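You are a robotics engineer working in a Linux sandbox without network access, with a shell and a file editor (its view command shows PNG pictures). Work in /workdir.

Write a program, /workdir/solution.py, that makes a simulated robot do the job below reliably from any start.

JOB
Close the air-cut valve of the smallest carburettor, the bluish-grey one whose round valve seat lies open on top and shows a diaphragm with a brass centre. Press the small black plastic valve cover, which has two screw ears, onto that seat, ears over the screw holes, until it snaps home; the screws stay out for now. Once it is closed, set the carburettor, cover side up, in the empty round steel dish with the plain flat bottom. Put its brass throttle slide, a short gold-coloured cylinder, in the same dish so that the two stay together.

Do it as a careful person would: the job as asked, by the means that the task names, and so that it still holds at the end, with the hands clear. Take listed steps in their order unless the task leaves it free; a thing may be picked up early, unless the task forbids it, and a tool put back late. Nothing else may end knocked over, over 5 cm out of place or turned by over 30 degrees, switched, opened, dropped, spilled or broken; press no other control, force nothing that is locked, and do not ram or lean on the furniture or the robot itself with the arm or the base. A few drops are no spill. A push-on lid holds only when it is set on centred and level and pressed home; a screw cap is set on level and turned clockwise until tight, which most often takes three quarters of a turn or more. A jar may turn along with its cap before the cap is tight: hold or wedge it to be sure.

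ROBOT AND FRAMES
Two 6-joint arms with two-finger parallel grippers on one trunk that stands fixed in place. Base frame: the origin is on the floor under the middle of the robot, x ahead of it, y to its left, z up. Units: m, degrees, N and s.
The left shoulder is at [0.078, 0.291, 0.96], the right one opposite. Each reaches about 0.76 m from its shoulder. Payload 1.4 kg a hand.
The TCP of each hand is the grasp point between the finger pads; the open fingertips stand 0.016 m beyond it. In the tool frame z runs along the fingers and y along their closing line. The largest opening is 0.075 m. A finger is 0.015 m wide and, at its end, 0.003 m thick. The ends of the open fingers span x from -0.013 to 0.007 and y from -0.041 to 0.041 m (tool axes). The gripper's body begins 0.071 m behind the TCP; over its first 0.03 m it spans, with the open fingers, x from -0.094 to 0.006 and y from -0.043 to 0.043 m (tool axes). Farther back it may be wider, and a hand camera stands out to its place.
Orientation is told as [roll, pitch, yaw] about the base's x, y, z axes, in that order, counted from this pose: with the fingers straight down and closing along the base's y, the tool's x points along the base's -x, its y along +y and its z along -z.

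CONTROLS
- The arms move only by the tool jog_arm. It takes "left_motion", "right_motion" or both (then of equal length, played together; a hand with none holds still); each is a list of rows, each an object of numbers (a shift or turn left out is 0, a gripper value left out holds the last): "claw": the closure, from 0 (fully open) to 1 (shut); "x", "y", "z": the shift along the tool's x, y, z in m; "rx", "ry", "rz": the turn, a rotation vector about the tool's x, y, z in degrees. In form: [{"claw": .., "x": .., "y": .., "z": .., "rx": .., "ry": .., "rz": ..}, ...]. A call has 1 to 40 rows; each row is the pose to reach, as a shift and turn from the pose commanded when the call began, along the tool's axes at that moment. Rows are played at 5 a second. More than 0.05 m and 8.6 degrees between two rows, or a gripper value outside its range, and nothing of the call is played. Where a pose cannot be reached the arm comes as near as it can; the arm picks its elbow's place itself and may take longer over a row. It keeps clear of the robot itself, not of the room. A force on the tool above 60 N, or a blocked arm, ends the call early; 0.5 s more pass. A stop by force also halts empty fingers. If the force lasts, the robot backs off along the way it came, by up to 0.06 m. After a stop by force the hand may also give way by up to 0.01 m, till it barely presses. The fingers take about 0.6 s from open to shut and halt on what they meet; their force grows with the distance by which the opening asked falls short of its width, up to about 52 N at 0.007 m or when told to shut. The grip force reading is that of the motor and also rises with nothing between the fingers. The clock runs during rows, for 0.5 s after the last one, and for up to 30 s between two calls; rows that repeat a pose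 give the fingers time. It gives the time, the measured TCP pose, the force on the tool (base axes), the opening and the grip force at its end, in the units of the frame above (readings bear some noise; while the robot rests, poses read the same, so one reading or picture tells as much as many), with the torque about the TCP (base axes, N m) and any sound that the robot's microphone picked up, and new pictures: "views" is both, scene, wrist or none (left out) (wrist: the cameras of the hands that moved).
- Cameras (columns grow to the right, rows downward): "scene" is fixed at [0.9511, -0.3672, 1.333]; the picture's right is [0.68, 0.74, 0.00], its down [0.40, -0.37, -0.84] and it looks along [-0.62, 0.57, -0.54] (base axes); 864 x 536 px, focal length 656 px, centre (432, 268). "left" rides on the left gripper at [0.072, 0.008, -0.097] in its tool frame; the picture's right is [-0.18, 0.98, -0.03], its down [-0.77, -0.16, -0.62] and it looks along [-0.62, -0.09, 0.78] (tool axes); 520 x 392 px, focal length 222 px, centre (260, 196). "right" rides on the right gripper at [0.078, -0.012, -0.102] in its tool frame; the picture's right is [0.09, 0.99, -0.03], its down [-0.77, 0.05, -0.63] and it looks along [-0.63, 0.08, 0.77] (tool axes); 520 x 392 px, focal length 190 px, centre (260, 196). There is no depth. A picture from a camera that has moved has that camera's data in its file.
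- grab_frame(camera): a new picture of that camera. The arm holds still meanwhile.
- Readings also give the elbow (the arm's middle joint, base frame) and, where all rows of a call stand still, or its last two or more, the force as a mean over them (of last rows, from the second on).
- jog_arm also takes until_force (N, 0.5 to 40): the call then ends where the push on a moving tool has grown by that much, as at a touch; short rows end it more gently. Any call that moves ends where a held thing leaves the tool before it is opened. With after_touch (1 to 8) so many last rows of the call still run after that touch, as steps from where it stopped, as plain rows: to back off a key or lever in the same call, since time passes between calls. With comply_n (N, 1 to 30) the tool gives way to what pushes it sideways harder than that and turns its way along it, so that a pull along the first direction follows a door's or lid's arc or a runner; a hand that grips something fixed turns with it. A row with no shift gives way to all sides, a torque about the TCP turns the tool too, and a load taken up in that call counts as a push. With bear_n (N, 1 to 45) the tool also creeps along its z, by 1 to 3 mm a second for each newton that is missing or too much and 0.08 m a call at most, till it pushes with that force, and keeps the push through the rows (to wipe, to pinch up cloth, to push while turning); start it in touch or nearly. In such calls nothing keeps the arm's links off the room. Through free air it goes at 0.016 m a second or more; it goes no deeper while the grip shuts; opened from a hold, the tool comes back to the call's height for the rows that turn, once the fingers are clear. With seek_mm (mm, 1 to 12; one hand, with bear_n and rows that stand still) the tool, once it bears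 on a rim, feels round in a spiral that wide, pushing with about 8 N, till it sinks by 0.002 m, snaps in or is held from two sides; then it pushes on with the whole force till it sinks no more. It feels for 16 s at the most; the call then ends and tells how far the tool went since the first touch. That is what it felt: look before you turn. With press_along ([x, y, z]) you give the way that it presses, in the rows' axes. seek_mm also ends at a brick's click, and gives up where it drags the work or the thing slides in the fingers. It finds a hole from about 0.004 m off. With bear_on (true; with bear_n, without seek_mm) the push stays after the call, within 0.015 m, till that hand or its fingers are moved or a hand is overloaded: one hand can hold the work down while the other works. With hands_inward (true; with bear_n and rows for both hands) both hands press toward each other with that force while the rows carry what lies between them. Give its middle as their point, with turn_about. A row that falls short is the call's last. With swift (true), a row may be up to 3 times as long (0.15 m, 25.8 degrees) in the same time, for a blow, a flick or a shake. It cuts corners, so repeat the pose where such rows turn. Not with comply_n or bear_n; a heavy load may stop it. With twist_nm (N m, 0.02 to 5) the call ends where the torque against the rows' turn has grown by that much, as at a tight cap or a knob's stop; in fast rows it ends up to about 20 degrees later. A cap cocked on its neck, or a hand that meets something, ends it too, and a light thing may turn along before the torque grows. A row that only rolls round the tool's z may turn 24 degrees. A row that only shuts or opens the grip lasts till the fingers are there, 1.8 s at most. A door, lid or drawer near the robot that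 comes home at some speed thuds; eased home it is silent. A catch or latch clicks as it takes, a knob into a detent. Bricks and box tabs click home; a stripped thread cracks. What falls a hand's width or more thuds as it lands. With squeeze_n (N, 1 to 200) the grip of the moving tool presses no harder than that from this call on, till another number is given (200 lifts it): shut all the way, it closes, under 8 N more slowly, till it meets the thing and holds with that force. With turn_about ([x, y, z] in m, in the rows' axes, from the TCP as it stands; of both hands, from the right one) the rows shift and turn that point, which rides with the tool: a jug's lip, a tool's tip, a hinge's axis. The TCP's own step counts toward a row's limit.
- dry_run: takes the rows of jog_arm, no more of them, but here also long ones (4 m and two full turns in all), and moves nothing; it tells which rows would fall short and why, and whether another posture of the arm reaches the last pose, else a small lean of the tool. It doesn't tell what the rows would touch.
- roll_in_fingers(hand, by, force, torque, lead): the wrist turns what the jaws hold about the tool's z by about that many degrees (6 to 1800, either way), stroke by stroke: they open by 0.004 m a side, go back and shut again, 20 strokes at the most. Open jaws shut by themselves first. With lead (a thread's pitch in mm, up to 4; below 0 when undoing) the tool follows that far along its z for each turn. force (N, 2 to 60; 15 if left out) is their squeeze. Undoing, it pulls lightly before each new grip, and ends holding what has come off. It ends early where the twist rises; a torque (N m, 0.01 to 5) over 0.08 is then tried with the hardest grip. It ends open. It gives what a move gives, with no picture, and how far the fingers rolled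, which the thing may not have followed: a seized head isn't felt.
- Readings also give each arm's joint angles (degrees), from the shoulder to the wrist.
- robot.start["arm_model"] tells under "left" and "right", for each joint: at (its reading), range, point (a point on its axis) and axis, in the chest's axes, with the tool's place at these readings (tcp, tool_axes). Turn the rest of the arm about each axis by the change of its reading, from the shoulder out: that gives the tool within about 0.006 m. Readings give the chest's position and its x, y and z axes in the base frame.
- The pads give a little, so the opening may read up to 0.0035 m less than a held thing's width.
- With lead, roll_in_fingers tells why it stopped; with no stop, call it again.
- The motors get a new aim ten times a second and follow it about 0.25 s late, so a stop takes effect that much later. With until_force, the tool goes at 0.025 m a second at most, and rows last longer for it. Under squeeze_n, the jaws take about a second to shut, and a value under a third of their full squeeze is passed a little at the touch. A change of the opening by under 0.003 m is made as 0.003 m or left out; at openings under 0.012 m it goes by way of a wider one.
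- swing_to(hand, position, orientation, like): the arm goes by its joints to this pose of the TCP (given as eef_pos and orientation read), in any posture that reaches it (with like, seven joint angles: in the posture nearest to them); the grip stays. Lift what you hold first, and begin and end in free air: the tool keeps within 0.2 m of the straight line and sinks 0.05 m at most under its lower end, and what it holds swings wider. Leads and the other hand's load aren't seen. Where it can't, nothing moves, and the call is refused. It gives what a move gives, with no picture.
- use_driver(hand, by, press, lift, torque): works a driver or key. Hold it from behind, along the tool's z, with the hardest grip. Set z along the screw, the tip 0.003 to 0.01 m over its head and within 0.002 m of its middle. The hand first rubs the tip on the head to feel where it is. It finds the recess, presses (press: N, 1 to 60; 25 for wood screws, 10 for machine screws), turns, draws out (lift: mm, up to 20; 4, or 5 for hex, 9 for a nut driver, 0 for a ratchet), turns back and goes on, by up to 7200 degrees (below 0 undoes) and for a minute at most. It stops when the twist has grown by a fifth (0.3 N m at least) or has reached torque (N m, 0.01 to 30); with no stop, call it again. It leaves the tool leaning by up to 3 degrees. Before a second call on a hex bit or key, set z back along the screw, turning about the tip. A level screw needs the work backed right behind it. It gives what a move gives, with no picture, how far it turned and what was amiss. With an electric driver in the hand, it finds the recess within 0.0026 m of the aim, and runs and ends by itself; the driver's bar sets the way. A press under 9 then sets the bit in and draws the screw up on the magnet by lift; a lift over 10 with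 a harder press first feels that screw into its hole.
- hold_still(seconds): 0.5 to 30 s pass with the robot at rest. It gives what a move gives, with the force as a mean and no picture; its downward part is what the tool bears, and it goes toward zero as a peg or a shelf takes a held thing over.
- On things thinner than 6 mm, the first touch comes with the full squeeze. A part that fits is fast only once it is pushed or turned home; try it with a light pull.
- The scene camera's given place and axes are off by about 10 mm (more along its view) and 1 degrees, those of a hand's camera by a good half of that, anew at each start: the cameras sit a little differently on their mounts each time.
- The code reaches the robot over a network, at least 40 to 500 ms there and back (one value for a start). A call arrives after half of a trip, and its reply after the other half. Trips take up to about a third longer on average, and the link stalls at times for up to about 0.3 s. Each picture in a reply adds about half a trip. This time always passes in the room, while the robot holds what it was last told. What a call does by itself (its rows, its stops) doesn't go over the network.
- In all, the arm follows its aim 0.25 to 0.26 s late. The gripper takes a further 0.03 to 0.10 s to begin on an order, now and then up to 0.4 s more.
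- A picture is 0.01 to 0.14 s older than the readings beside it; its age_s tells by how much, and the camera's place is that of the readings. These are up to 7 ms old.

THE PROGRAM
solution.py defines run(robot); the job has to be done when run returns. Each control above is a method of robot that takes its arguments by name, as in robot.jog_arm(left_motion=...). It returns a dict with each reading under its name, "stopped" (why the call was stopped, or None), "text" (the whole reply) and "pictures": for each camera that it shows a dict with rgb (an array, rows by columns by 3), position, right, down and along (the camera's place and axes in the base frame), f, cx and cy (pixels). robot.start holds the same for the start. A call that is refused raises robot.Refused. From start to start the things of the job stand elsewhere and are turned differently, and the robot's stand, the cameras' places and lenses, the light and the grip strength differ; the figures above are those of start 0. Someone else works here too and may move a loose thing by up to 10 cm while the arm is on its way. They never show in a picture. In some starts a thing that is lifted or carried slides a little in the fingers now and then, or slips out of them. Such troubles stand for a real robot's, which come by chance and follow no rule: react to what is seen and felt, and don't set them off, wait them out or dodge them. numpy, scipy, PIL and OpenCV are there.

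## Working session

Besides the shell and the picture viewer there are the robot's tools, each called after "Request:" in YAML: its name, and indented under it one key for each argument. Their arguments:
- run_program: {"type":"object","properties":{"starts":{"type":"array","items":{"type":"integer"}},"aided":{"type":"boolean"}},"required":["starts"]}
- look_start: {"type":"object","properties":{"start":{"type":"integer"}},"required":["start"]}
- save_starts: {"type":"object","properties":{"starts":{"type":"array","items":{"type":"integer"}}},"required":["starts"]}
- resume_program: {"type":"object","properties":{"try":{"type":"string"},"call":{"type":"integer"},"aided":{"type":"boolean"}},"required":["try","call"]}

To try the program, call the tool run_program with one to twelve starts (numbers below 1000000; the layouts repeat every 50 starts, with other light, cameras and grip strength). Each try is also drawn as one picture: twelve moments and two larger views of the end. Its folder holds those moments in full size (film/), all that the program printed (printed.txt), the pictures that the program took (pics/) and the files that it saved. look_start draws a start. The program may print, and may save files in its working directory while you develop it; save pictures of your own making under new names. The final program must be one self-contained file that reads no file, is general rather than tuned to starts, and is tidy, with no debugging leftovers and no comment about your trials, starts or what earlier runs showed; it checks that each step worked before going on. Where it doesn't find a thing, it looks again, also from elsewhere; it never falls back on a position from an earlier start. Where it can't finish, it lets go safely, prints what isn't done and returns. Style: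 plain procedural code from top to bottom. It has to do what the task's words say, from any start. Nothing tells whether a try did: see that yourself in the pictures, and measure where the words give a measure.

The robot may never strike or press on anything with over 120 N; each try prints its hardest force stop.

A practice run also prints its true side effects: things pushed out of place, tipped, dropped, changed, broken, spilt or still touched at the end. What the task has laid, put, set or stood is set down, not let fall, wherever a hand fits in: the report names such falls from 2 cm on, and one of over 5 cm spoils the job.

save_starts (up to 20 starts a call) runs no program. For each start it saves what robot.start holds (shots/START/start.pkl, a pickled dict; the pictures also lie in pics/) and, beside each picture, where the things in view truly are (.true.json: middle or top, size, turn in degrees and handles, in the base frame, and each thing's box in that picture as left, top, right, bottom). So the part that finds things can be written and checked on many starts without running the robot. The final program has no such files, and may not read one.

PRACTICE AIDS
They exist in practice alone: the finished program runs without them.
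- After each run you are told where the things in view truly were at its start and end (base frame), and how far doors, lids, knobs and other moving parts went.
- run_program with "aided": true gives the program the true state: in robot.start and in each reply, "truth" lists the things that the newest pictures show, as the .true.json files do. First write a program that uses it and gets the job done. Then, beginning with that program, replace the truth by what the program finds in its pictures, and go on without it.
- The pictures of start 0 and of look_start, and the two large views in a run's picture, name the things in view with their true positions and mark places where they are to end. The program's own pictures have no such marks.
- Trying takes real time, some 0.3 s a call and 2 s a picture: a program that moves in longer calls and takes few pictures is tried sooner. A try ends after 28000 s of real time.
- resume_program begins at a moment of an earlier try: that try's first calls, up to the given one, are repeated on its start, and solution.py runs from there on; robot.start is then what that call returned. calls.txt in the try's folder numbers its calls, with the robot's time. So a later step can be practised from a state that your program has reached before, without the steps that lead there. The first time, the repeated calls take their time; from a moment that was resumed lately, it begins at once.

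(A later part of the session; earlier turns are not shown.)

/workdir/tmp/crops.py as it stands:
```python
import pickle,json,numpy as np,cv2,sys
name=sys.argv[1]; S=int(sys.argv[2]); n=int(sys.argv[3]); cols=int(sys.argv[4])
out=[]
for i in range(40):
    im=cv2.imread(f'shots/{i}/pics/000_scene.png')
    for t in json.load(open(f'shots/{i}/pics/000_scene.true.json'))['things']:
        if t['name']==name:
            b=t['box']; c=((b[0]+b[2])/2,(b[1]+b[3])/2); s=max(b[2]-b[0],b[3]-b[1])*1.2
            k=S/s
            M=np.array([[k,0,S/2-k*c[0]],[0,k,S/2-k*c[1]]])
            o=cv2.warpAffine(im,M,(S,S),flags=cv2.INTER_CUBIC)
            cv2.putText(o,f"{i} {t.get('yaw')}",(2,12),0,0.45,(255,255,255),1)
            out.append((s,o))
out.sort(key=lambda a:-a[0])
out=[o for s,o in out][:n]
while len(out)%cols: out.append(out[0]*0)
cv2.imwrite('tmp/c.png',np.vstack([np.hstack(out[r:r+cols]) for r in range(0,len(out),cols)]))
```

View /workdir/tmp/c1.png

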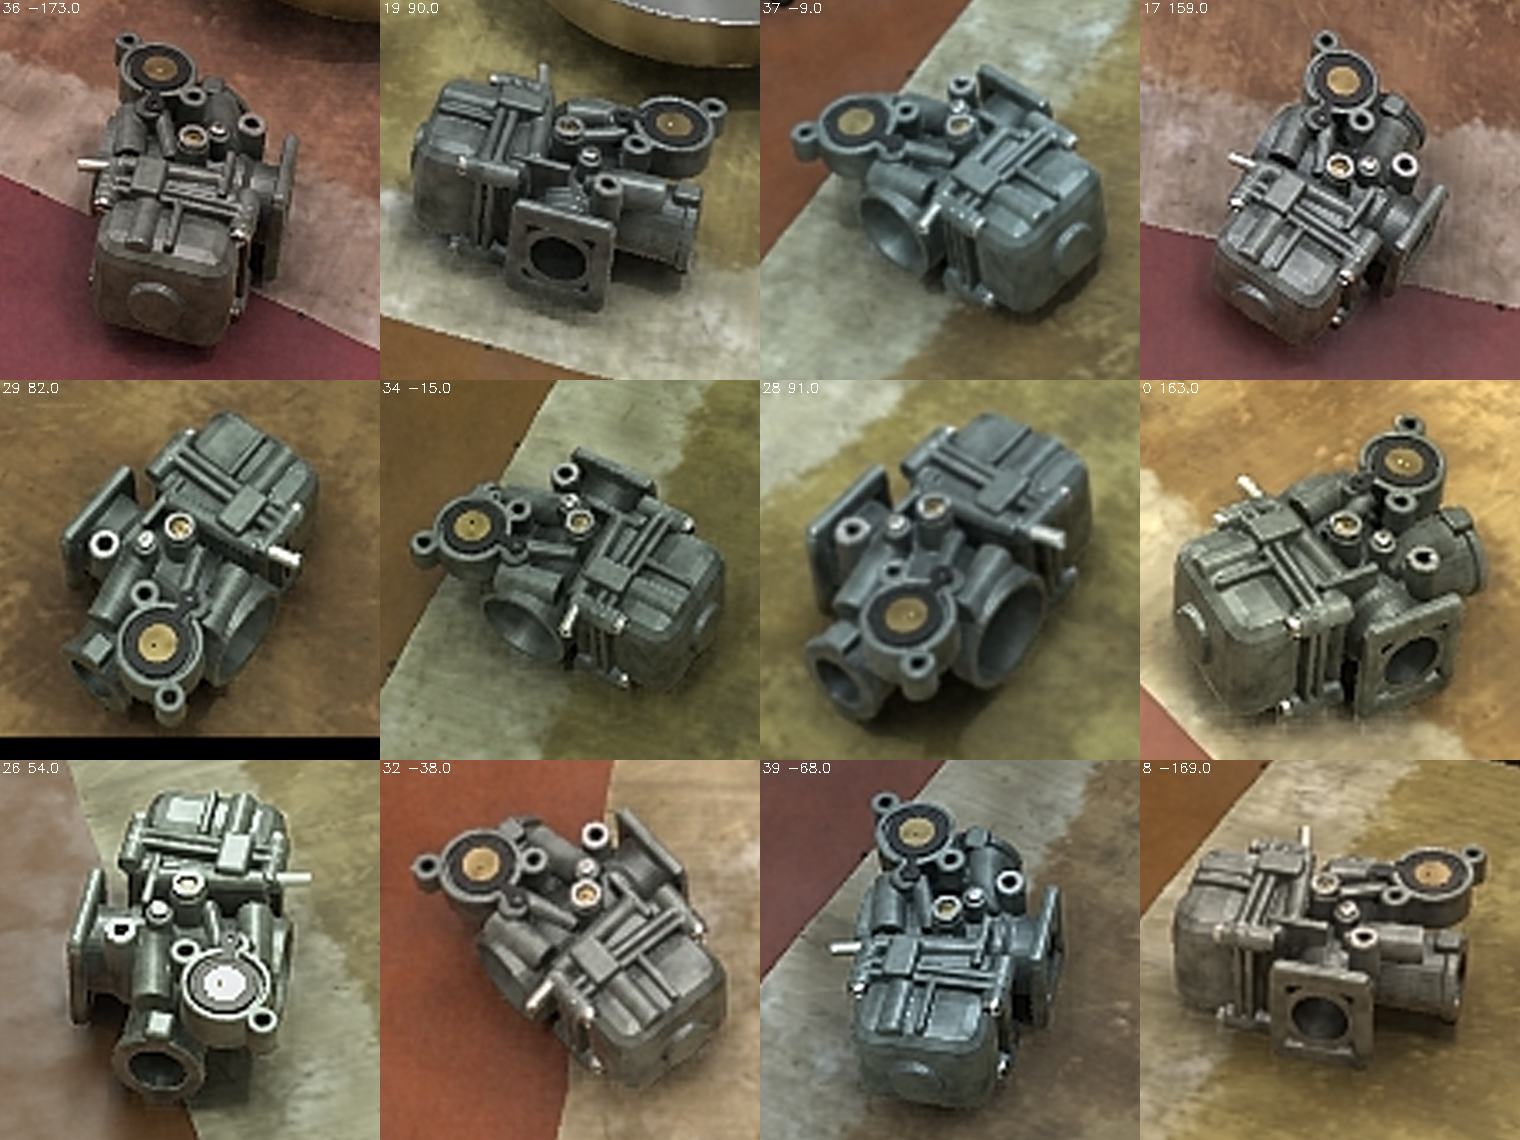

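View /workdir/tmp/c.png

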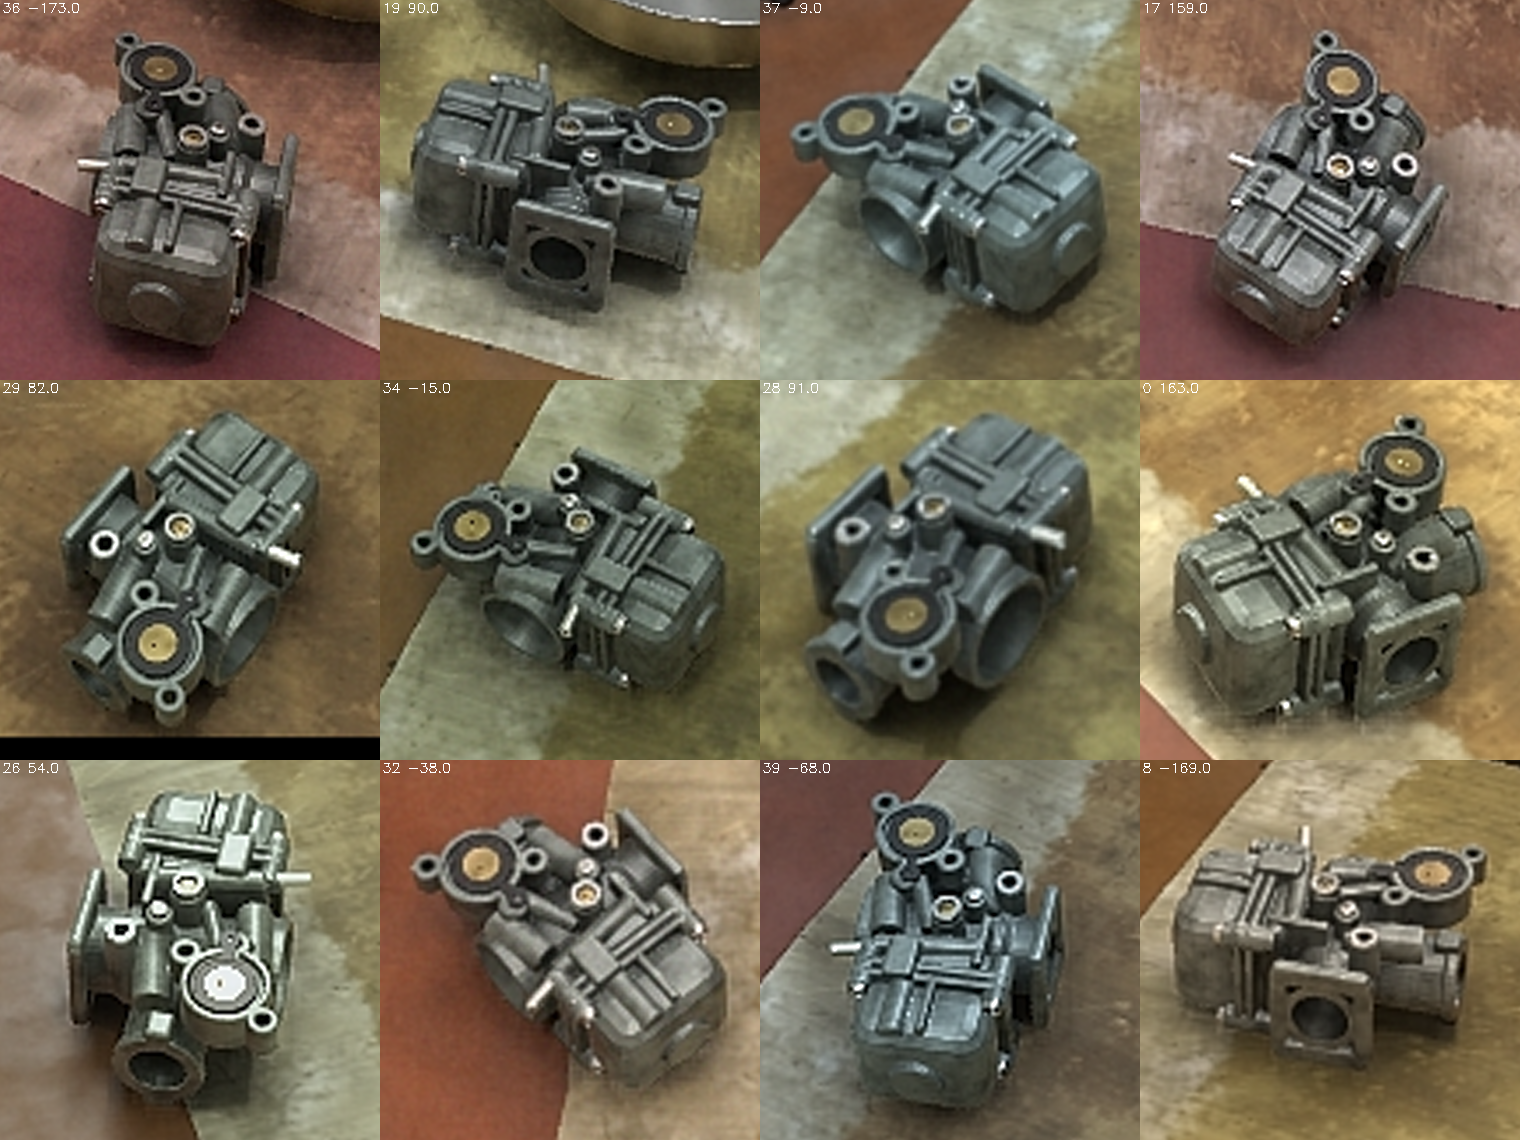

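```bash
cd /workdir && sed -i "s/if t\['name'\]==name:/if t['name']==name and 'box' in t:/" tmp/crops.py; python3 tmp/crops.py "black valve cover" 220 12 6; cp tmp/c.png tmp/c1.png;python3 tmp/crops.py "brass throttle slide" 220 12 6; python3 -c "
import cv2,numpy as np
cv2.imwrite('tmp/c.png',np.vstack([cv2.imread('tmp/c1.png'),cv2.imread('tmp/c.png')]))"; cat shots/1/pics/000_scene.true.json; grep -h -o '"name": "black[^}]*}' shots/*/pics/000_scene.true.json | grep -v box
```

```text
{"time_s": 0.0, "things": [{"name": "small carburettor", "centre": [0.46, -0.048, 0.794], "size": [0.069, 0.099, 0.047], "yaw": -80.0, "tilt": 0, "foot_top_z": [0.771, 0.818], "box": [492, 364, 577, 427]}, {"name": "steel parts dish", "centre": [0.531, 0.16, 0.792], "size": [0.15, 0.146, 0.042], "yaw": 27.0, "tilt": 0, "foot_top_z": [0.771, 0.813], "box": [590, 277, 701, 358]}, {"name": "brass throttle slide", "centre": [0.281, 0.195, 0.779], "size": [0.037, 0.017, 0.017], "yaw": -3.0, "tilt": 0, "foot_top_z": [0.771, 0.788], "box": [481, 254, 506, 272]}, {"name": "valve diaphragm", "centre": [0.432, -0.069, 0.815], "corners": [[0.449, -0.065, 0.815], [0.432, -0.06, 0.815], [0.42, -0.068, 0.815], [0.428, -0.079, 0.815]], "top_z": 0.816, "box": [499, 379, 524, 392]}, {"name": "black valve cover", "centre": [0.476, -0.134, 0.775], "size": [0.037, 0.037, 0.009], "yaw": -86.0, "tilt": 0, "foot_top_z": [0.771, 0.78], "box": [498, 449, 533, 470]}]}"name": "black valve cover", "centre": [0.686, -0.151, 0.791], "size": [0.037, 0.037, 0.009], "yaw": -82.0, "tilt": 0, "foot_top_z": [0.787, 0.796]}
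```

View /workdir/tmp/c.png

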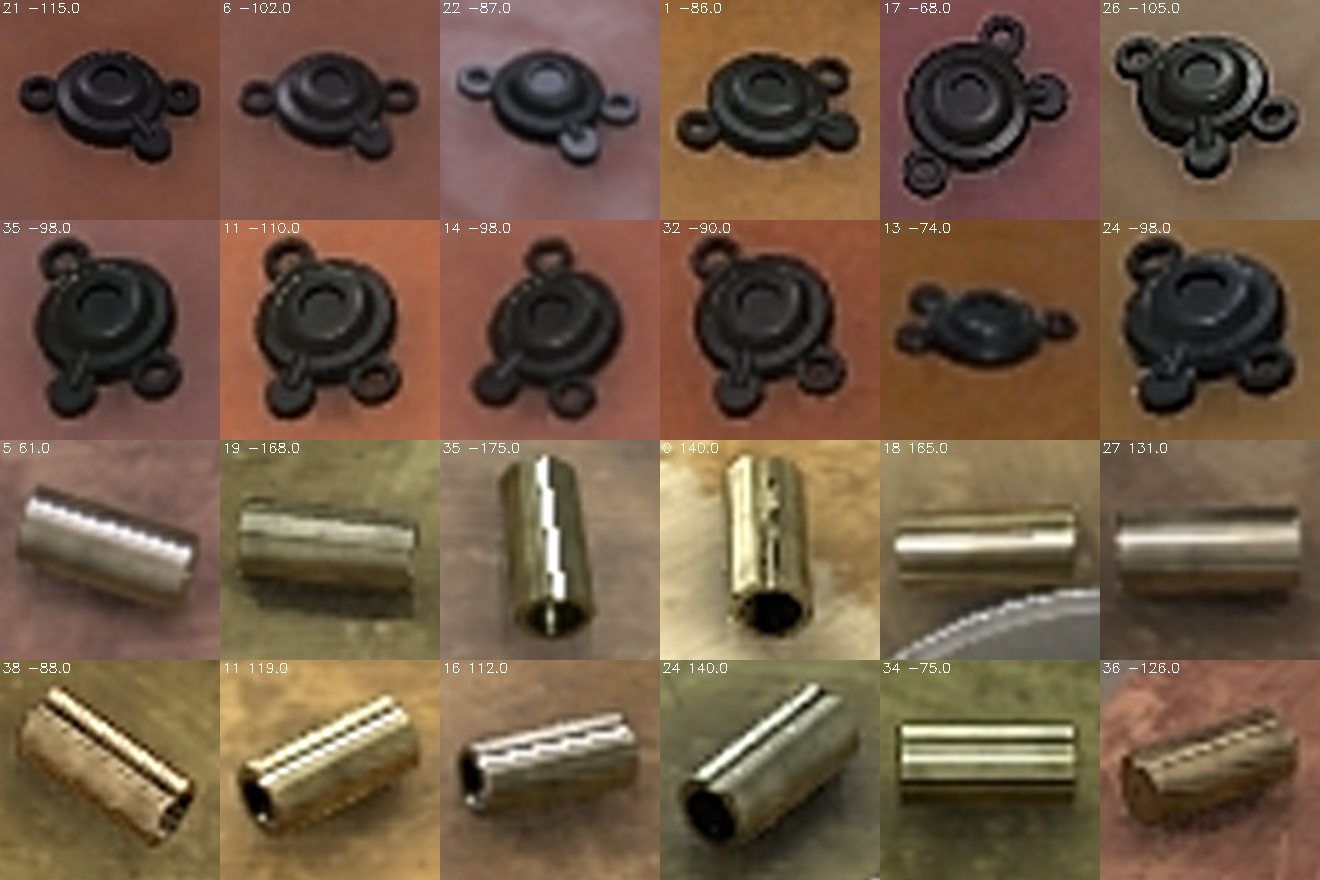

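Request:
look_start:
  start: 11

```text
t: 0.0
left_eef_pos: [0.3075, 0.1372, 1.0141]
left_orientation: [-0.3, -1.1, 0.1]
left_wrist_force: [0.5, 0.0, 0.2]
left_wrist_torque: [-0.03, -0.04, 0.0]
left_gripper_width: 0.0751
left_grasp_force: 0.0
left_joint angles: [29.3, 13.1, 0.0, 81.9, 83.8, 90.2, 29.4]
left_elbow: [0.13, 0.261, 1.2169]
right_eef_pos: [0.2623, -0.0788, 1.0123]
right_orientation: [0.0, -0.4, 0.2]
right_wrist_force: [-0.2, 0.4, 0.3]
right_wrist_torque: [0.0, -0.01, 0.01]
right_gripper_width: 0.0751
right_grasp_force: 0.1
right_joint angles: [42.1, 13.2, 0.0, 82.4, 84.1, 90.3, 41.9]
right_elbow: [0.1198, -0.2461, 1.2171]
chest position: [0.0001, 0.0001, 0.9601]
chest axes: [[1.0, 0.0002, 0.0], [-0.0002, 1.0, 0.0], [0.0, 0.0, 1.0]]
pictures: runs/003_start11/pics/000_scene.png, runs/003_start11/pics/000_right.png, runs/003_start11/pics/000_left.png
```

View /workdir/runs/003_start11/pics/000_scene.png

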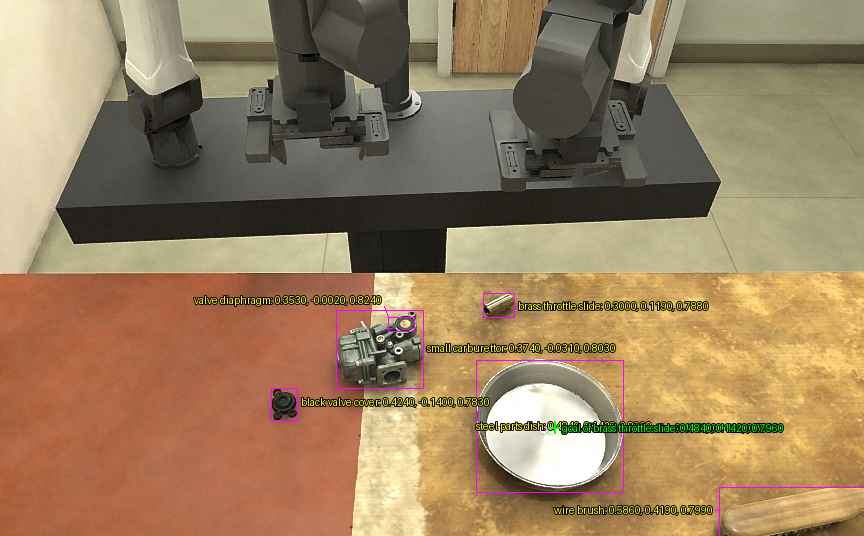

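```bash
cd /workdir && cat > tmp/top.py <<'E'
import pickle,json,numpy as np,cv2,sys
out=[]
for i in range(40):
    s=pickle.load(open(f'shots/{i}/start.pkl','rb')); p=s['pictures']['scene']
    z=json.load(open(f'shots/{i}/pics/000_scene.true.json'))['things'][0]['foot_top_z'][0]
    k=0.005
    X,Y=np.meshgrid(np.arange(0.95,0,-k),np.arange(0.75,-0.65,-k),indexing='ij')
    P=np.stack([X,Y,X*0+z],-1)-p['position']
    d=np.maximum(P@p['along'],1e-3)
    u=p['cx']+p['f']*(P@p['right'])/d; v=p['cy']+p['f']*(P@p['down'])/d
    o=cv2.remap(cv2.GaussianBlur(p['rgb'][...,::-1].copy(),(0,0),1.2),u.astype('f4'),v.astype('f4'),cv2.INTER_LINEAR)
    for y in (0.3,-0.3):
        for r in (0.5,0.7): cv2.circle(o,(int((0.75-y)/k),int((0.95-0.06)/k)),int(r/k),(255,255,0),1)
    cv2.putText(o,f"{i}",(2,12),0,0.45,(255,255,255),1)
    out.append(o)
out=out[:36]
cv2.imwrite('tmp/c.png',np.vstack([np.hstack(out[r:r+6]) for r in range(0,len(out),6)]))
for i in range(4):
  s=pickle.load(open(f'shots/{i}/start.pkl','rb'))
  for h in ('left','right'):
    m=s['arm_model'][h]; P=np.array(m['point']);A=np.array(m['axis']);T=np.array(m['tool_axes']);t=np.array(m['tcp'])
    print(h,np.linalg.norm(P[3]-P[1]),np.linalg.norm(P[4]-P[3]),T@(P[4]-t),T@(P[5]-t),T@(P[6]-t),T@A[6],T.T@A[6])
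E
python3 tmp/top.py
```

```text
left 0.2640317026419365 0.25224236361087327 [-0.0437168  -0.00064178 -0.24031676] [-0.07969048 -0.01699721 -0.1663528 ] [-4.3980800e-02  9.1600000e-06 -1.3101415e-01] [ 4.87200000e-05  1.25700000e-05 -1.00008145e+00] [-4.75128000e-03  1.25700000e-05 -1.00006993e+00]
right 0.26397289633596854 0.25224438546774436 [-0.04418283 -0.00028574 -0.24030635] [-0.0741251   0.02553753 -0.16630915] [-4.409127e-02 -2.295000e-05 -1.310047e-01] [ 4.3500000e-06 -1.3050000e-05  1.0000225e+00] [-8.99565e-03 -1.30500e-05  9.99982e-01]
left 0.2639834275101375 0.2522392515053912 [-0.04372523 -0.00047416 -0.24024152] [-0.07926927 -0.01778379 -0.16621607] [-4.4003780e-02  3.4030000e-05 -1.3093834e-01] [ 4.23300000e-05  3.50000000e-06 -1.00006938e+00] [-1.3585000e-03  3.5700000e-06 -1.0000684e+00]
right 0.26403639900589465 0.2522772086416052 [-0.04376525 -0.00053811 -0.24028338] [-0.07901043 -0.01831248 -0.16627824] [-4.4034620e-02  4.3470000e-05 -1.3098774e-01] [-3.8910000e-05  1.0800000e-06  9.9991674e-01] [-6.3885000e-04  1.0800000e-06  9.9991656e-01]
left 0.2639703203013551 0.2521977398788498 [-0.04396926  0.00039321 -0.24033444] [-0.08351462  0.00025062 -0.16635871] [-4.4031960e-02  7.0170000e-05 -1.3103273e-01] [-5.47200000e-05  6.33000000e-06 -1.00003285e+00] [-1.25472000e-03  6.33000000e-06 -1.00003213e+00]
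right 0.26403880396638674 0.2522827580315388 [-0.04399211  0.00051536 -0.2402807 ] [-0.08341713  0.00200523 -0.16623649] [-4.397782e-02  8.132000e-05 -1.309792e-01] [ 2.90000000e-06 -8.50000000e-07  1.00003653e+00] [ 3.40290000e-03 -8.50000000e-07  1.00003075e+00]
left 0.26401071947934235 0.25221903179577865 [-0.04412459  0.00038069 -0.2402682 ] [-0.07925986 -0.01776976 -0.1663535 ] [-4.3923210e-02 -1.0240000e-05 -1.3096555e-01] [-1.0350000e-05 -1.2650000e-05 -1.0000505e+00] [ 1.098965e-02 -1.265000e-05 -9.999900e-01]
right 0.263996685585255 0.25228208418355835 [-0.04375436 -0.00049066 -0.24035428] [-0.07861893 -0.0189589  -0.166324  ] [-4.3992360e-02  3.8370000e-05 -1.3104902e-01] [6.33400000e-05 6.40000000e-06 1.00009032e+00] [-2.83666000e-03  6.40000000e-06  1.00008626e+00]
```

View /workdir/tmp/c.png

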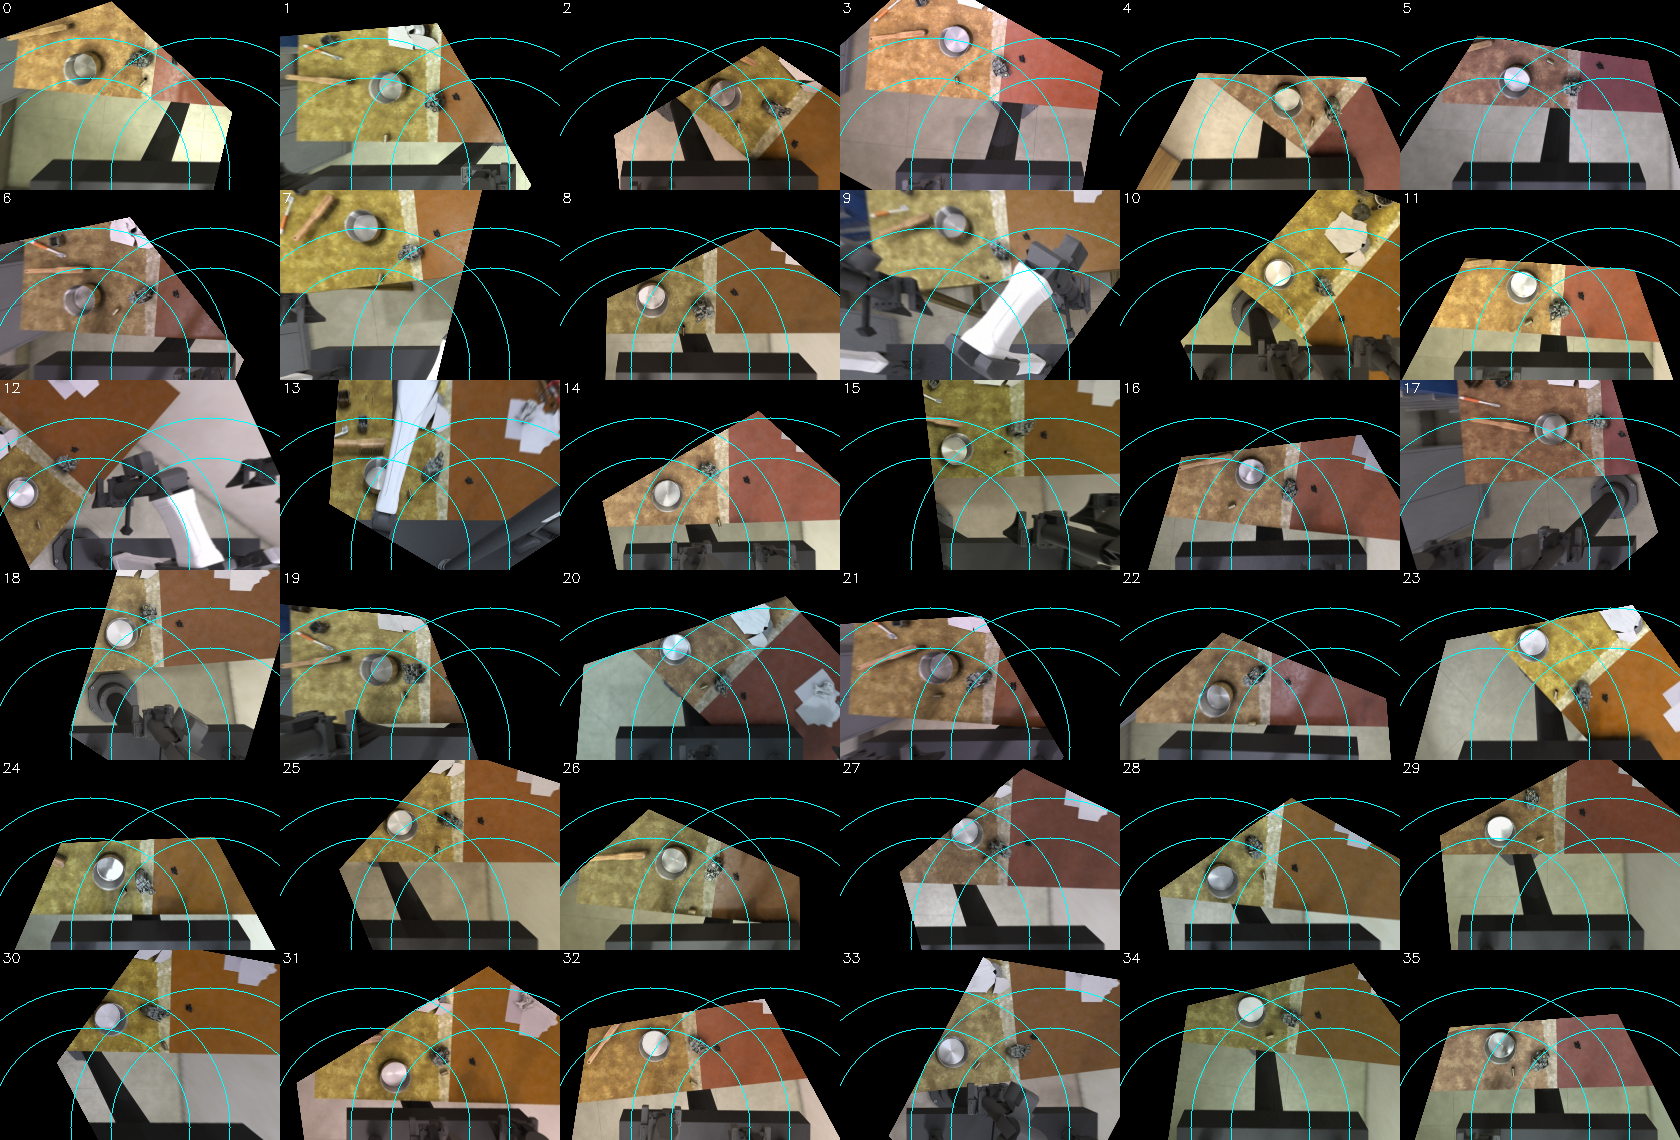

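```bash
cd /workdir && mkdir -p dev && cat > dev/kin.py <<'E'
import numpy as np
from scipy.spatial.transform import Rotation as Rot
DOWN = np.diag([-1.0, 1.0, -1.0])
def tool_rot(yaw, lean=0.0, side=0.0):
    """yaw: heading of the hand's front (-x); lean>0 fingers point forward"""
    return Rot.from_euler('ZYX', [yaw, -lean, side], degrees=True).as_matrix() @ DOWN
def fk(m, q):
    p=np.array(m['tcp'],float); R=np.array(m['tool_axes'],float).T
    for i in range(6,-1,-1):
        a=np.array(m['axis'][i]); 
        if not a.any(): continue
        Q=Rot.from_rotvec(a*np.radians(q[i]-m['at'][i])).as_matrix(); o=np.array(m['point'][i])
        p=Q@(p-o)+o; R=Q@R
    return p+[0,0,0.96],R
def ik(hand,p,R):
    s=1 if hand=='left' else -1
    W=p-0.1663*R[:,2]-0.044*R[:,0]-np.array([0.06,0.3*s,0.96])
    az=np.arctan2(W[1],W[0]); er=np.array([np.cos(az),np.sin(az),0]); et=np.array([-np.sin(az),np.cos(az),0])
    z=R[:,2]
    side=np.arcsin(np.clip(z@et,-1,1)); pit=np.arctan2(z@er,z[2])%(2*np.pi)  # from up
    r=np.hypot(W[0],W[1])-0.02-0.074*np.sin(pit); h=W[2]-0.074*np.cos(pit)
    d=np.hypot(r,h); L1,L2=0.264,0.25224
    c=(d*d-L1*L1-L2*L2)/(2*L1*L2)
    bend=np.arccos(np.clip(c,-1,1))
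    q2=np.arctan2(r,h)-np.arctan2(L2*np.sin(bend),L1+L2*np.cos(bend))
    q4=np.degrees(bend)+13.76
    q5=np.degrees(pit-q2)-q4
    n=er*np.cos(pit)-np.array([0,0,1])*np.sin(pit)  # tool x at roll 0
    q7=np.degrees(np.arctan2(np.cross(n,R[:,0])@z,n@R[:,0]))
    return np.array([-s*np.degrees(az),np.degrees(q2),0,q4,q5,90+s*np.degrees(side),-s*q7]),d
E
cat > tmp/t.py <<'E'
import sys; sys.path.insert(0,'dev')
from kin import *
import pickle
s=pickle.load(open('shots/0/start.pkl','rb'))
rng=np.random.default_rng(0)
for h in ('left','right'):
    for k in range(3):
        q=np.array(s['arm_model'][h]['at'])+rng.uniform(-30,30,7); q[2]=0
        p,R=fk(s['arm_model'][h],q); print(np.round(ik(h,p,R)[0]-q,2))
lo=np.array([-148,-88,0,2,-88,2,-118]);hi=np.array([173,118,0,175,88,178,118])
print('psi across, lean down: rmin-rmax of fingertip')
for lean in range(-60,80,10):
    row=f'{lean:4d} '
    for psi in range(0,181,15):
        ok=[]
        R=tool_rot(psi,lean)
        for r in np.arange(0.1,0.85,0.005):
            p=np.array([0.06+r,-0.3,0.785])-0.013*R[:,2]
            q,d=ik('right',p,R)
            if d<0.512 and (q>=lo).all() and (q<=hi).all(): ok.append(r)
        row+=f' {min(ok)*100:3.0f}-{max(ok)*100:2.0f}' if ok else '    -  '
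    print(row)
E
python3 tmp/t.py
```

```text
[-0.01 -0.    0.    0.   -0.   -0.   -0.01]
[-0.01 -0.01  0.    0.02 -0.01  0.   -0.01]
[-0.   -0.01  0.    0.02 -0.01  0.   -0.  ]
[ 0.01  0.01  0.   -0.03  0.02  0.    0.02]
[ 0.01  0.    0.   -0.02  0.03  0.01  0.01]
[ 0.01 -0.    0.   -0.01  0.01 -0.    0.01]
psi across, lean down: rmin-rmax of fingertip
 -60   10-19  10-19  10-21  10-23  10-28  10-34  10-44  10-54  10-62  10-34  10-24  10-17    -  
 -50   10-24  10-24  10-26  10-28  10-33  10-40  10-48  10-55  10-62  10-36  10-18  10-14    -  
 -40   10-29  10-29  10-31  10-34  10-38  10-43  10-49  10-55  10-61  10-36  10-13    -      -  
 -30   10-34  10-34  10-36  10-38  10-42  10-46  10-50  10-55  10-60  10-33    -      -      -  
 -20   10-39  10-40  10-41  10-43  10-45  10-48  10-51  10-55  10-58  10-29    -      -      -  
 -10   10-44  10-44  10-45  10-46  10-48  10-50  10-52  10-54  10-57  10-22    -      -      -  
   0   10-48  10-48  10-49  10-49  10-50  10-51  10-52  10-54  10-55  10-13    -      -      -  
  10   10-53  10-53  10-53  10-53  10-53  10-53  10-53  10-53  10-26    -      -      -      -  
  20   10-57  10-57  10-57  10-56  10-55  10-54  10-52  10-51    -      -      -      -      -  
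  30   17-62  16-61  14-60  10-59  10-57  10-54  12-52  28-50    -      -      -      -      -  
  40   22-66  22-65  19-64  10-62  10-59  13-55  21-51    -      -      -      -      -      -  
  50   27-70  26-69  23-67  12-65  14-60  19-55  32-50    -      -      -      -      -      -  
  60   31-73  30-72  26-70  15-67  19-62  26-55    -      -      -      -      -      -      -  
  70   40-75  38-75  17-73  19-69  24-64  36-55    -      -      -      -      -      -      -  
```

```bash
cd /workdir && cat > dev/mot.py <<'E'
import pickle
class B:
    def __init__(s, robot):
        s.r=robot; s.last=robot.start; s.log=[('start',{},robot.start)]; s.truth={}; s.note(robot.start)
    def note(s,o):
        for t in o.get('truth') or []:
            if isinstance(t,dict): s.truth[t['name']]=t
    def call(s,name,**k):
        o=getattr(s.r,name)(**k); s.log.append((name,k,o)); s.note(o)
        if 'right_eef_pos' in o or 'left_eef_pos' in o: s.last={**s.last,**o}
        return o
    def pose(s,h):
        return np.array(s.last[h+'_eef_pos']), Rot.from_euler('xyz',s.last[h+'_orientation'],degrees=True).as_matrix()@DOWN
    def show(s,h,tag=''):
        o=s.last
        extra=[l for l in o['text'].split('\n') if not l.startswith(('left_','right_','chest','t:','truth'))]
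        print(len(s.log)-1,tag,'t',o['t'],o[h+'_eef_pos'],o[h+'_orientation'],'F',o[h+'_wrist_force'],'w',o[h+'_gripper_width'],o[h+'_grasp_force'],o['stopped'],str(extra)[:400])
    def goto(s,h,p,R,claw=None,step=0.03,deg=8,hold=0,**k):
        p0,R0=s.pose(h); d=R0.T@(np.array(p)-p0); w=Rot.from_matrix(R0.T@R).as_rotvec(degrees=True)
        n=int(max(1,np.ceil(np.linalg.norm(d)/step),np.ceil(np.linalg.norm(w)/deg)))
        rows=[dict(zip(('x','y','z','rx','ry','rz'),map(float,np.r_[d,w]*min(1,(i+1)/n)))) for i in range(n+hold)]
        if claw is not None:
            for r in rows: r['claw']=claw
        return s.call('jog_arm',**{h+'_motion':rows},**k)
    def go(s,h,p,R,n=2,**k):
        for i in range(n): o=s.goto(h,p,R,**k)
        return o
    def shift(s,h,d,**k):
        p,R=s.pose(h); return s.goto(h,p+np.array(d),R,**k)
    def claw(s,h,w,**k):
        return s.call('jog_arm',**{h+'_motion':[{'claw':float(np.clip(1-w/0.075,0,1))}]},**k)
    def pic(s,c):
        return s.call('grab_frame',camera=c)['pictures'][c]
    def save(s):
        pickle.dump(s.log,open('log.pkl','wb'))
def run(robot):
    b=B(robot)
    try: exp(b)
    finally: b.save()
E
cat > dev/e1.py <<'E'
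def exp(b):
    print(type(b.r.start['truth']), str(b.r.start['truth'])[:300])
    h='right'
    c=np.array(b.truth['black valve cover']['centre']); k=np.array(b.truth['valve diaphragm']['centre'])
    b.goto('left',[0.3,0.4,1.0],tool_rot(20))
    for tgt,dz,yaw,lean in [(c,0.10,20,0),(c,0.05,20,0),(c,0.03,20,0),(c,0.05,20,-25),(k,0.10,40,-25),(k,0.06,40,-25),(k,0.06,40,0),(k,0.03,40,0),(k,0.03,-40,0),(k,0.03,120,0)]:
        for i in range(3):
            b.goto(h,tgt+[0,0,dz],tool_rot(yaw,lean)); print(np.round((b.pose(h)[0]-tgt-[0,0,dz])*1000,1),end=' '); b.show(h)
        b.pic(h)
    print(b.log[-1][2].keys(), b.log[-1][2]['text'][:500])
    b.pic('scene')
    for ax in range(3):
        for sg in (1,-1):
            out=[]
            for i in range(8):
                p0=b.pose(h)[0]; b.shift(h,np.eye(3)[ax]*sg*0.0015); out.append(np.round((b.pose(h)[0]-p0)*1000,1).tolist())
            print(ax,sg,out); b.show(h)
    for w in (0.05,0.03,0.015,0.0):
        b.claw(h,w); b.show(h); b.pic(h)
E
cat dev/kin.py dev/mot.py dev/e1.py > solution.py
```

```text
(no output)
```

Request:
run_program:
  starts: [11]
  aided: true

```text
start 11: the program ran to its end; ended at 101 s after 98 calls; force stops 0; side effects: none; picture: runs/004_start11/film.png
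truly, at the start (base frame, m): small carburettor middle [0.374, -0.031, 0.803], turned -171.0 degrees; steel parts dish middle [0.484, 0.142, 0.8], turned -99.0 degrees; brass throttle slide middle [0.3, 0.119, 0.788], turned 119.0 degrees; valve diaphragm middle [0.353, -0.002, 0.824]; black valve cover middle [0.424, -0.14, 0.783], turned -110.0 degrees; wire brush middle [0.586, 0.419, 0.799], turned -83.0 degrees
truly, at the end (base frame, m): small carburettor middle [0.372, -0.024, 0.803], turned -173.0 degrees; steel parts dish middle [0.484, 0.142, 0.8], turned -99.0 degrees; brass throttle slide middle [0.3, 0.119, 0.788], turned 119.0 degrees; valve diaphragm middle [0.352, 0.005, 0.824]; black valve cover middle [0.424, -0.14, 0.783], turned -110.0 degrees; wire brush middle [0.586, 0.419, 0.799], turned -83.0 degrees; paper offcut middle [0.709, -0.021, 0.798], its own corners [[0.674, 0.029, 0.791], [0.696, -0.069, 0.779], [0.723, -0.058, 0.795], [0.742, 0.02, 0.823]], 100% lying open; small cleaning brush middle [0.643, 0.443, 0.787], turned -79.0 degrees; clutch pulley middle [0.769, 0.024, 0.8], turned -94.0 degrees; white wrapping paper middle [0.774, 0.107, 0.798], its own corners [[0.711, 0.179, 0.779], [0.681, 0.054, 0.787], [0.817, 0.022, 0.818], [0.855, 0.178, 0.783]], 100% lying open
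1, 0.0], [-0.2, -0.1, 0.2], [2.0, 0.8, 1.6], [1.4, 0.5, 1.3], [2.0, 1.5, 2.8], [1.1, 0.5, 0.9], [0.7, -0.2, -0.2], [2.4, 1.2, 1.8]]
50  t 54.1 [0.3628, 0.0024, 0.8617] [-1.2, -0.4, 120.7] F [-4.5, -4.0, 1.1] w 0.0751 0.0 None ["right joints allow a turn about the tool's z of: [190.0, -40.0]"]
0 -1 [[0.2, 0.0, 0.1], [-0.2, 0.3, 0.0], [-1.4, -0.4, -1.0], [-2.0, -0.8, -1.7], [-1.3, -1.5, -1.9], [-0.5, 0.0, -0.6], [-1.8, -0.4, -1.0], [-3.0, -0.9, -2.2]]
58  t 62.1 [0.3528, -0.0013, 0.8534] [0.2, 0.1, 121.0] F [4.2, 3.5, -0.9] w 0.0751 0.0 None ["right joints allow a turn about the tool's z of: [190.0, -40.0]"]
1 1 [[-1.0, 0.8, -0.3], [0.7, 1.6, 1.7], [-1.0, 0.9, 0.0], [0.9, 3.1, 2.4], [0.2, 1.6, 1.6], [0.5, 1.1, 1.2], [-1.0, 1.2, 0.2], [1.5, 2.3, 1.5]]
66  t 70.0 [0.3536, 0.0113, 0.8617] [-1.3, -0.5, 121.0] F [1.2, -0.4, 0.8] w 0.0751 0.0 None ["right joints allow a turn about the tool's z of: [190.0, -40.0]"]
1 -1 [[0.3, -0.3, 0.0], [0.0, 0.0, -0.1], [-0.7, -2.4, -1.7], [-1.4, -1.9, -2.1], [-0.2, -1.4, -1.4], [-0.8, -1.7, -1.4], [-0.1, 0.0, -0.1], [-0.7, -1.6, -0.8]]
74  t 78.0 [0.35, 0.002, 0.8541] [0.0, 0.0, 120.8] F [3.9, 6.1, 0.0] w 0.0751 0.0 None ["right joints allow a turn about the tool's z of: [190.0, -40.0]"]
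2 1 [[0.6, -0.8, 0.8], [0.1, -0.2, 0.4], [0.4, 0.6, 2.1], [-0.5, -0.8, 0.6], [-0.9, -1.0, -0.2], [0.3, 0.5, 2.9], [0.2, -0.1, 0.1], [-0.3, -0.9, 2.0]]
82  t 86.0 [0.3499, -0.0007, 0.8628] [0.1, 0.1, 120.8] F [0.5, 2.0, -2.1] w 0.0751 0.1 None ["right joints allow a turn about the tool's z of: [190.0, -40.0]"]
2 -1 [[0.1, 0.3, 0.1], [-0.1, 0.0, -0.3], [-0.2, 1.0, 0.0], [1.1, 0.5, -0.6], [0.1, 0.1, -1.0], [0.5, 0.5, -0.3], [-0.6, -0.2, -0.8], [0.6, 0.2, -0.8]]
90  t 94.0 [0.3514, 0.0017, 0.8591] [-0.7, -0.2, 120.8] F [1.6, 2.6, 0.4] w 0.0751 0.1 None ["right joints allow a turn about the tool's z of: [190.0, -40.0]"]
91  t 95.4 [0.3513, 0.0017, 0.8591] [-0.7, -0.2, 120.8] F [-0.1, 1.5, 0.5] w 0.0499 0.0 None ["right joints allow a turn about the tool's z of: [190.0, -40.0]"]
93  t 97.0 [0.3513, 0.0017, 0.8591] [-0.7, -0.2, 120.8] F [0.2, 1.0, 0.6] w 0.0299 0.0 None ["right joints allow a turn about the tool's z of: [190.0, -40.0]"]
95  t 98.6 [0.3513, 0.0017, 0.8591] [-0.7, -0.2, 120.8] F [0.6, 1.5, 1.1] w 0.0151 0.0 None ["right joints allow a turn about the tool's z of: [190.0, -40.0]"]
97  t 100.1 [0.3513, 0.0017, 0.8591] [-0.7, -0.2, 120.8] F [1.3, 0.3, -0.2] w 0.0 39.4 None ["right joints allow a turn about the tool's z of: [190.0, -40.0]"]
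```

```bash
cd /workdir; ls runs/004_start11 runs/004_start11/pics; cut -c1-150 runs/004_start11/printed.txt | head -34; python3 -c "
import cv2,glob,numpy as np
fs=sorted(glob.glob('runs/004_start11/pics/*right.png'))[1:]
fs=fs[:10]+fs[11:12]+fs[-1:]
ims=[cv2.imread(f) for f in fs]
cv2.imwrite('tmp/c.png',np.vstack([np.hstack(ims[r:r+3]) for r in range(0,12,3)]))"
```

```text
runs/004_start11:
calls.txt
film
film.png
log.pkl
pics
printed.txt
solution.py

runs/004_start11/pics:
000_left.json
000_left.png
000_right.json
000_right.png
000_scene.json
000_scene.png
006_right.json
006_right.png
010_right.json
010_right.png
015_right.json
015_right.png
020_right.json
020_right.png
024_right.json
024_right.png
029_right.json
029_right.png
034_right.json
034_right.png
038_right.json
038_right.png
043_right.json
043_right.png
048_right.json
048_right.png
049_scene.json
049_scene.png
107_right.json
107_right.png
110_right.json
110_right.png
112_right.json
112_right.png
114_right.json
114_right.png
<class 'list'> [{'name': 'small carburettor', 'centre': [0.374, -0.031, 0.803], 'size': [0.069, 0.099, 0.047], 'yaw': -171.0, 'tilt': 0, 'foot_top_z':
[-2.7 -0.3  3.4] 2  t 4.8 [0.4213, -0.1403, 0.8864] [0.0, 0.1, 19.9] F [-7.1, -3.1, -1.1] w 0.0751 0.1 None ["right joints allow a turn about the tool
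[-0.7  0.5 -0.9] 3  t 5.8 [0.4233, -0.1395, 0.8821] [0.0, 0.2, 19.9] F [-5.1, -2.1, 0.3] w 0.0751 0.1 None ["right joints allow a turn about the tool'
[ 0.7  0.6 -0. ] 4  t 6.8 [0.4247, -0.1394, 0.883] [0.0, 0.0, 19.9] F [-6.3, -2.2, -0.2] w 0.0751 0.0 None ["right joints allow a turn about the tool'
[4.5 0.2 4.3] 6  t 8.4 [0.4285, -0.1398, 0.8373] [0.0, -0.7, 20.2] F [1.6, 1.3, 1.3] w 0.0751 0.1 None ["right joints allow a turn about the tool's z 
[-0.2 -1.5 -2.3] 7  t 9.4 [0.4238, -0.1415, 0.8307] [0.0, 0.0, 20.2] F [3.4, 2.0, 1.4] w 0.0751 0.0 None ["right joints allow a turn about the tool's 
[-1.  -0.6 -2.5] 8  t 10.4 [0.423, -0.1406, 0.8305] [0.0, 0.2, 20.1] F [-2.5, -0.3, 0.0] w 0.0751 0.1 None ["right joints allow a turn about the tool'
[2.1 0.8 3.1] 10  t 11.8 [0.4261, -0.1392, 0.8161] [0.0, -0.2, 20.1] F [-0.2, 1.2, 1.0] w 0.0751 0.0 None ["right joints allow a turn about the tool's
[-1.1  0.  -0.9] 11  t 12.8 [0.4229, -0.14, 0.8121] [0.0, 0.1, 20.1] F [-0.2, 1.1, 2.0] w 0.0751 0.0 None ["right joints allow a turn about the tool's
[-1.2  0.2 -2.2] 12  t 13.8 [0.4228, -0.1398, 0.8108] [0.0, 0.0, 20.0] F [1.9, 0.1, 0.7] w 0.0751 0.1 None ["right joints allow a turn about the tool'
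[-2.1  0.7 -6.6] 14  t 15.8 [0.4219, -0.1393, 0.8264] [-0.3, 17.6, 19.7] F [2.1, 2.0, -0.5] w 0.0751 0.1 None ['right hand out of reach, approached as
[-3.8 -0.2 -6.9] 15  t 17.0 [0.4202, -0.1402, 0.8261] [-0.2, 18.1, 19.7] F [-12.0, -5.3, 0.2] w 0.0751 0.2 None ['right hand out of reach, approached 
[-5.2 -1.1 -8.1] 16  t 18.0 [0.4188, -0.1411, 0.8249] [-0.2, 18.5, 19.6] F [2.9, 2.2, 0.7] w 0.0751 0.1 None ['right hand out of reach, approached as 
[  62.4 -136.5  -97.9] 18  t 19.4 [0.4154, -0.1385, 0.8261] [-0.3, 18.9, 20.1] F [6.2, 2.1, -0.2] w 0.0751 0.1 None ['right hand out of reach, approac
[  55.6 -128.5  -96.7] 19  t 20.4 [0.4086, -0.1305, 0.8273] [-0.1, 19.4, 21.5] F [4.6, 1.8, -0.9] w 0.0751 0.2 None ['right hand out of reach, approac
[  51.3 -123.3  -94.1] 20  t 21.4 [0.4043, -0.1253, 0.8299] [0.0, 19.4, 22.4] F [8.4, 3.3, -1.0] w 0.0751 0.1 None ['right hand out of reach, approach
[  44.4 -115.8  -49.8] 22  t 22.8 [0.3974, -0.1178, 0.8342] [0.0, 19.4, 23.8] F [-2.5, -1.9, -1.2] w 0.0751 0.1 None ['right hand out of reach, approa
[  41.2 -109.1  -48. ] 23  t 23.8 [0.3942, -0.1111, 0.836] [-0.1, 19.1, 24.8] F [10.3, 6.0, -1.0] w 0.0751 0.0 None ['right hand out of reach, approac
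[  36.2 -105.1  -46.3] 24  t 24.8 [0.3892, -0.1071, 0.8377] [-0.1, 19.5, 25.7] F [5.0, 2.2, -1.5] w 0.0751 0.1 None ['right hand out of reach, approac
[-2.4  2.3  0.8] 26  t 27.0 [0.3506, 0.0003, 0.8848] [-0.2, 0.0, 40.0] F [-2.0, -1.6, -1.7] w 0.0751 0.1 None ["right joints allow a turn about the to
[-1.1  1.1  0.9] 27  t 28.0 [0.3519, -0.0009, 0.8849] [-0.1, 0.0, 40.0] F [-0.3, 0.2, -0.9] w 0.0751 0.1 None ["right joints allow a turn about the to
[-0.1  1.2  0.9] 28  t 29.0 [0.3529, -0.0008, 0.8849] [-0.1, -0.2, 40.0] F [3.4, 3.6, 0.9] w 0.0751 0.0 None ["right joints allow a turn about the too
[1.9 1.9 6.9] 30  t 30.6 [0.3549, -0.0001, 0.8609] [0.0, -1.2, 39.9] F [0.4, 1.3, 1.5] w 0.0751 0.1 None ["right joints allow a turn about the tool's 
[ 0.6 -0.4  1.5] 31  t 31.6 [0.3536, -0.0024, 0.8555] [0.2, -0.5, 40.2] F [1.9, 4.0, 2.0] w 0.0751 0.0 None ["right joints allow a turn about the tool
[-1.2 -2.1 -3.7] 32  t 32.6 [0.3518, -0.0041, 0.8503] [0.1, 0.7, 40.2] F [-4.1, -4.6, 0.0] w 0.0751 0.0 None ["right joints allow a turn about the too
[-0.4  0.5 -7. ] 34  t 36.0 [0.3526, -0.0015, 0.847] [-0.9, 0.1, -39.4] F [3.9, 3.5, -0.1] w 0.0751 0.0 None ["right joints allow a turn about the too
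[ 0.2 -0.2  0.8] 35  t 36.9 [0.3532, -0.0022, 0.8548] [0.3, -0.1, -40.1] F [5.6, 4.7, 0.1] w 0.0751 0.1 None ["right joints allow a turn about the too
[-1.5 -1.1  1.2] 36  t 37.9 [0.3515, -0.0031, 0.8552] [-0.3, 0.0, -40.0] F [2.1, 1.7, -1.3] w 0.0751 0.0 None ["right joints allow a turn about the to
[ 2.1 -2.  -1.4] 38  t 43.3 [0.3551, -0.004, 0.8526] [0.2, 0.2, 118.7] F [5.1, 3.3, 0.4] w 0.0751 0.0 None ["right joints allow a turn about the tool'
[ 1.1 -0.4 -0.6] 39  t 44.3 [0.3541, -0.0024, 0.8534] [0.0, 0.0, 119.8] F [4.3, 5.1, 0.1] w 0.0751 0.1 None ["right joints allow a turn about the tool
[ 0.1  0.3 -0.7] 40  t 45.3 [0.3531, -0.0017, 0.8533] [0.0, 0.1, 120.2] F [2.9, 1.6, -1.0] w 0.0751 0.0 None ["right joints allow a turn about the too
dict_keys(['stopped', 'text', 'taken', 'truth', 'pictures']) taken
0 1 [[0.3, -0.1, 0.0], [-0.2, -0.1, 0.2], [2.0, 0.8, 1.6], [1.4, 0.5, 1.3], [2.0, 1.5, 2.8], [1.1, 0.5, 0.9], [0.7, -0.2, -0.2], [2.4, 1.2, 1.8]]
50  t 54.1 [0.3628, 0.0024, 0.8617] [-1.2, -0.4, 120.7] F [-4.5, -4.0, 1.1] w 0.0751 0.0 None ["right joints allow a turn about the tool's z of: [190.
```

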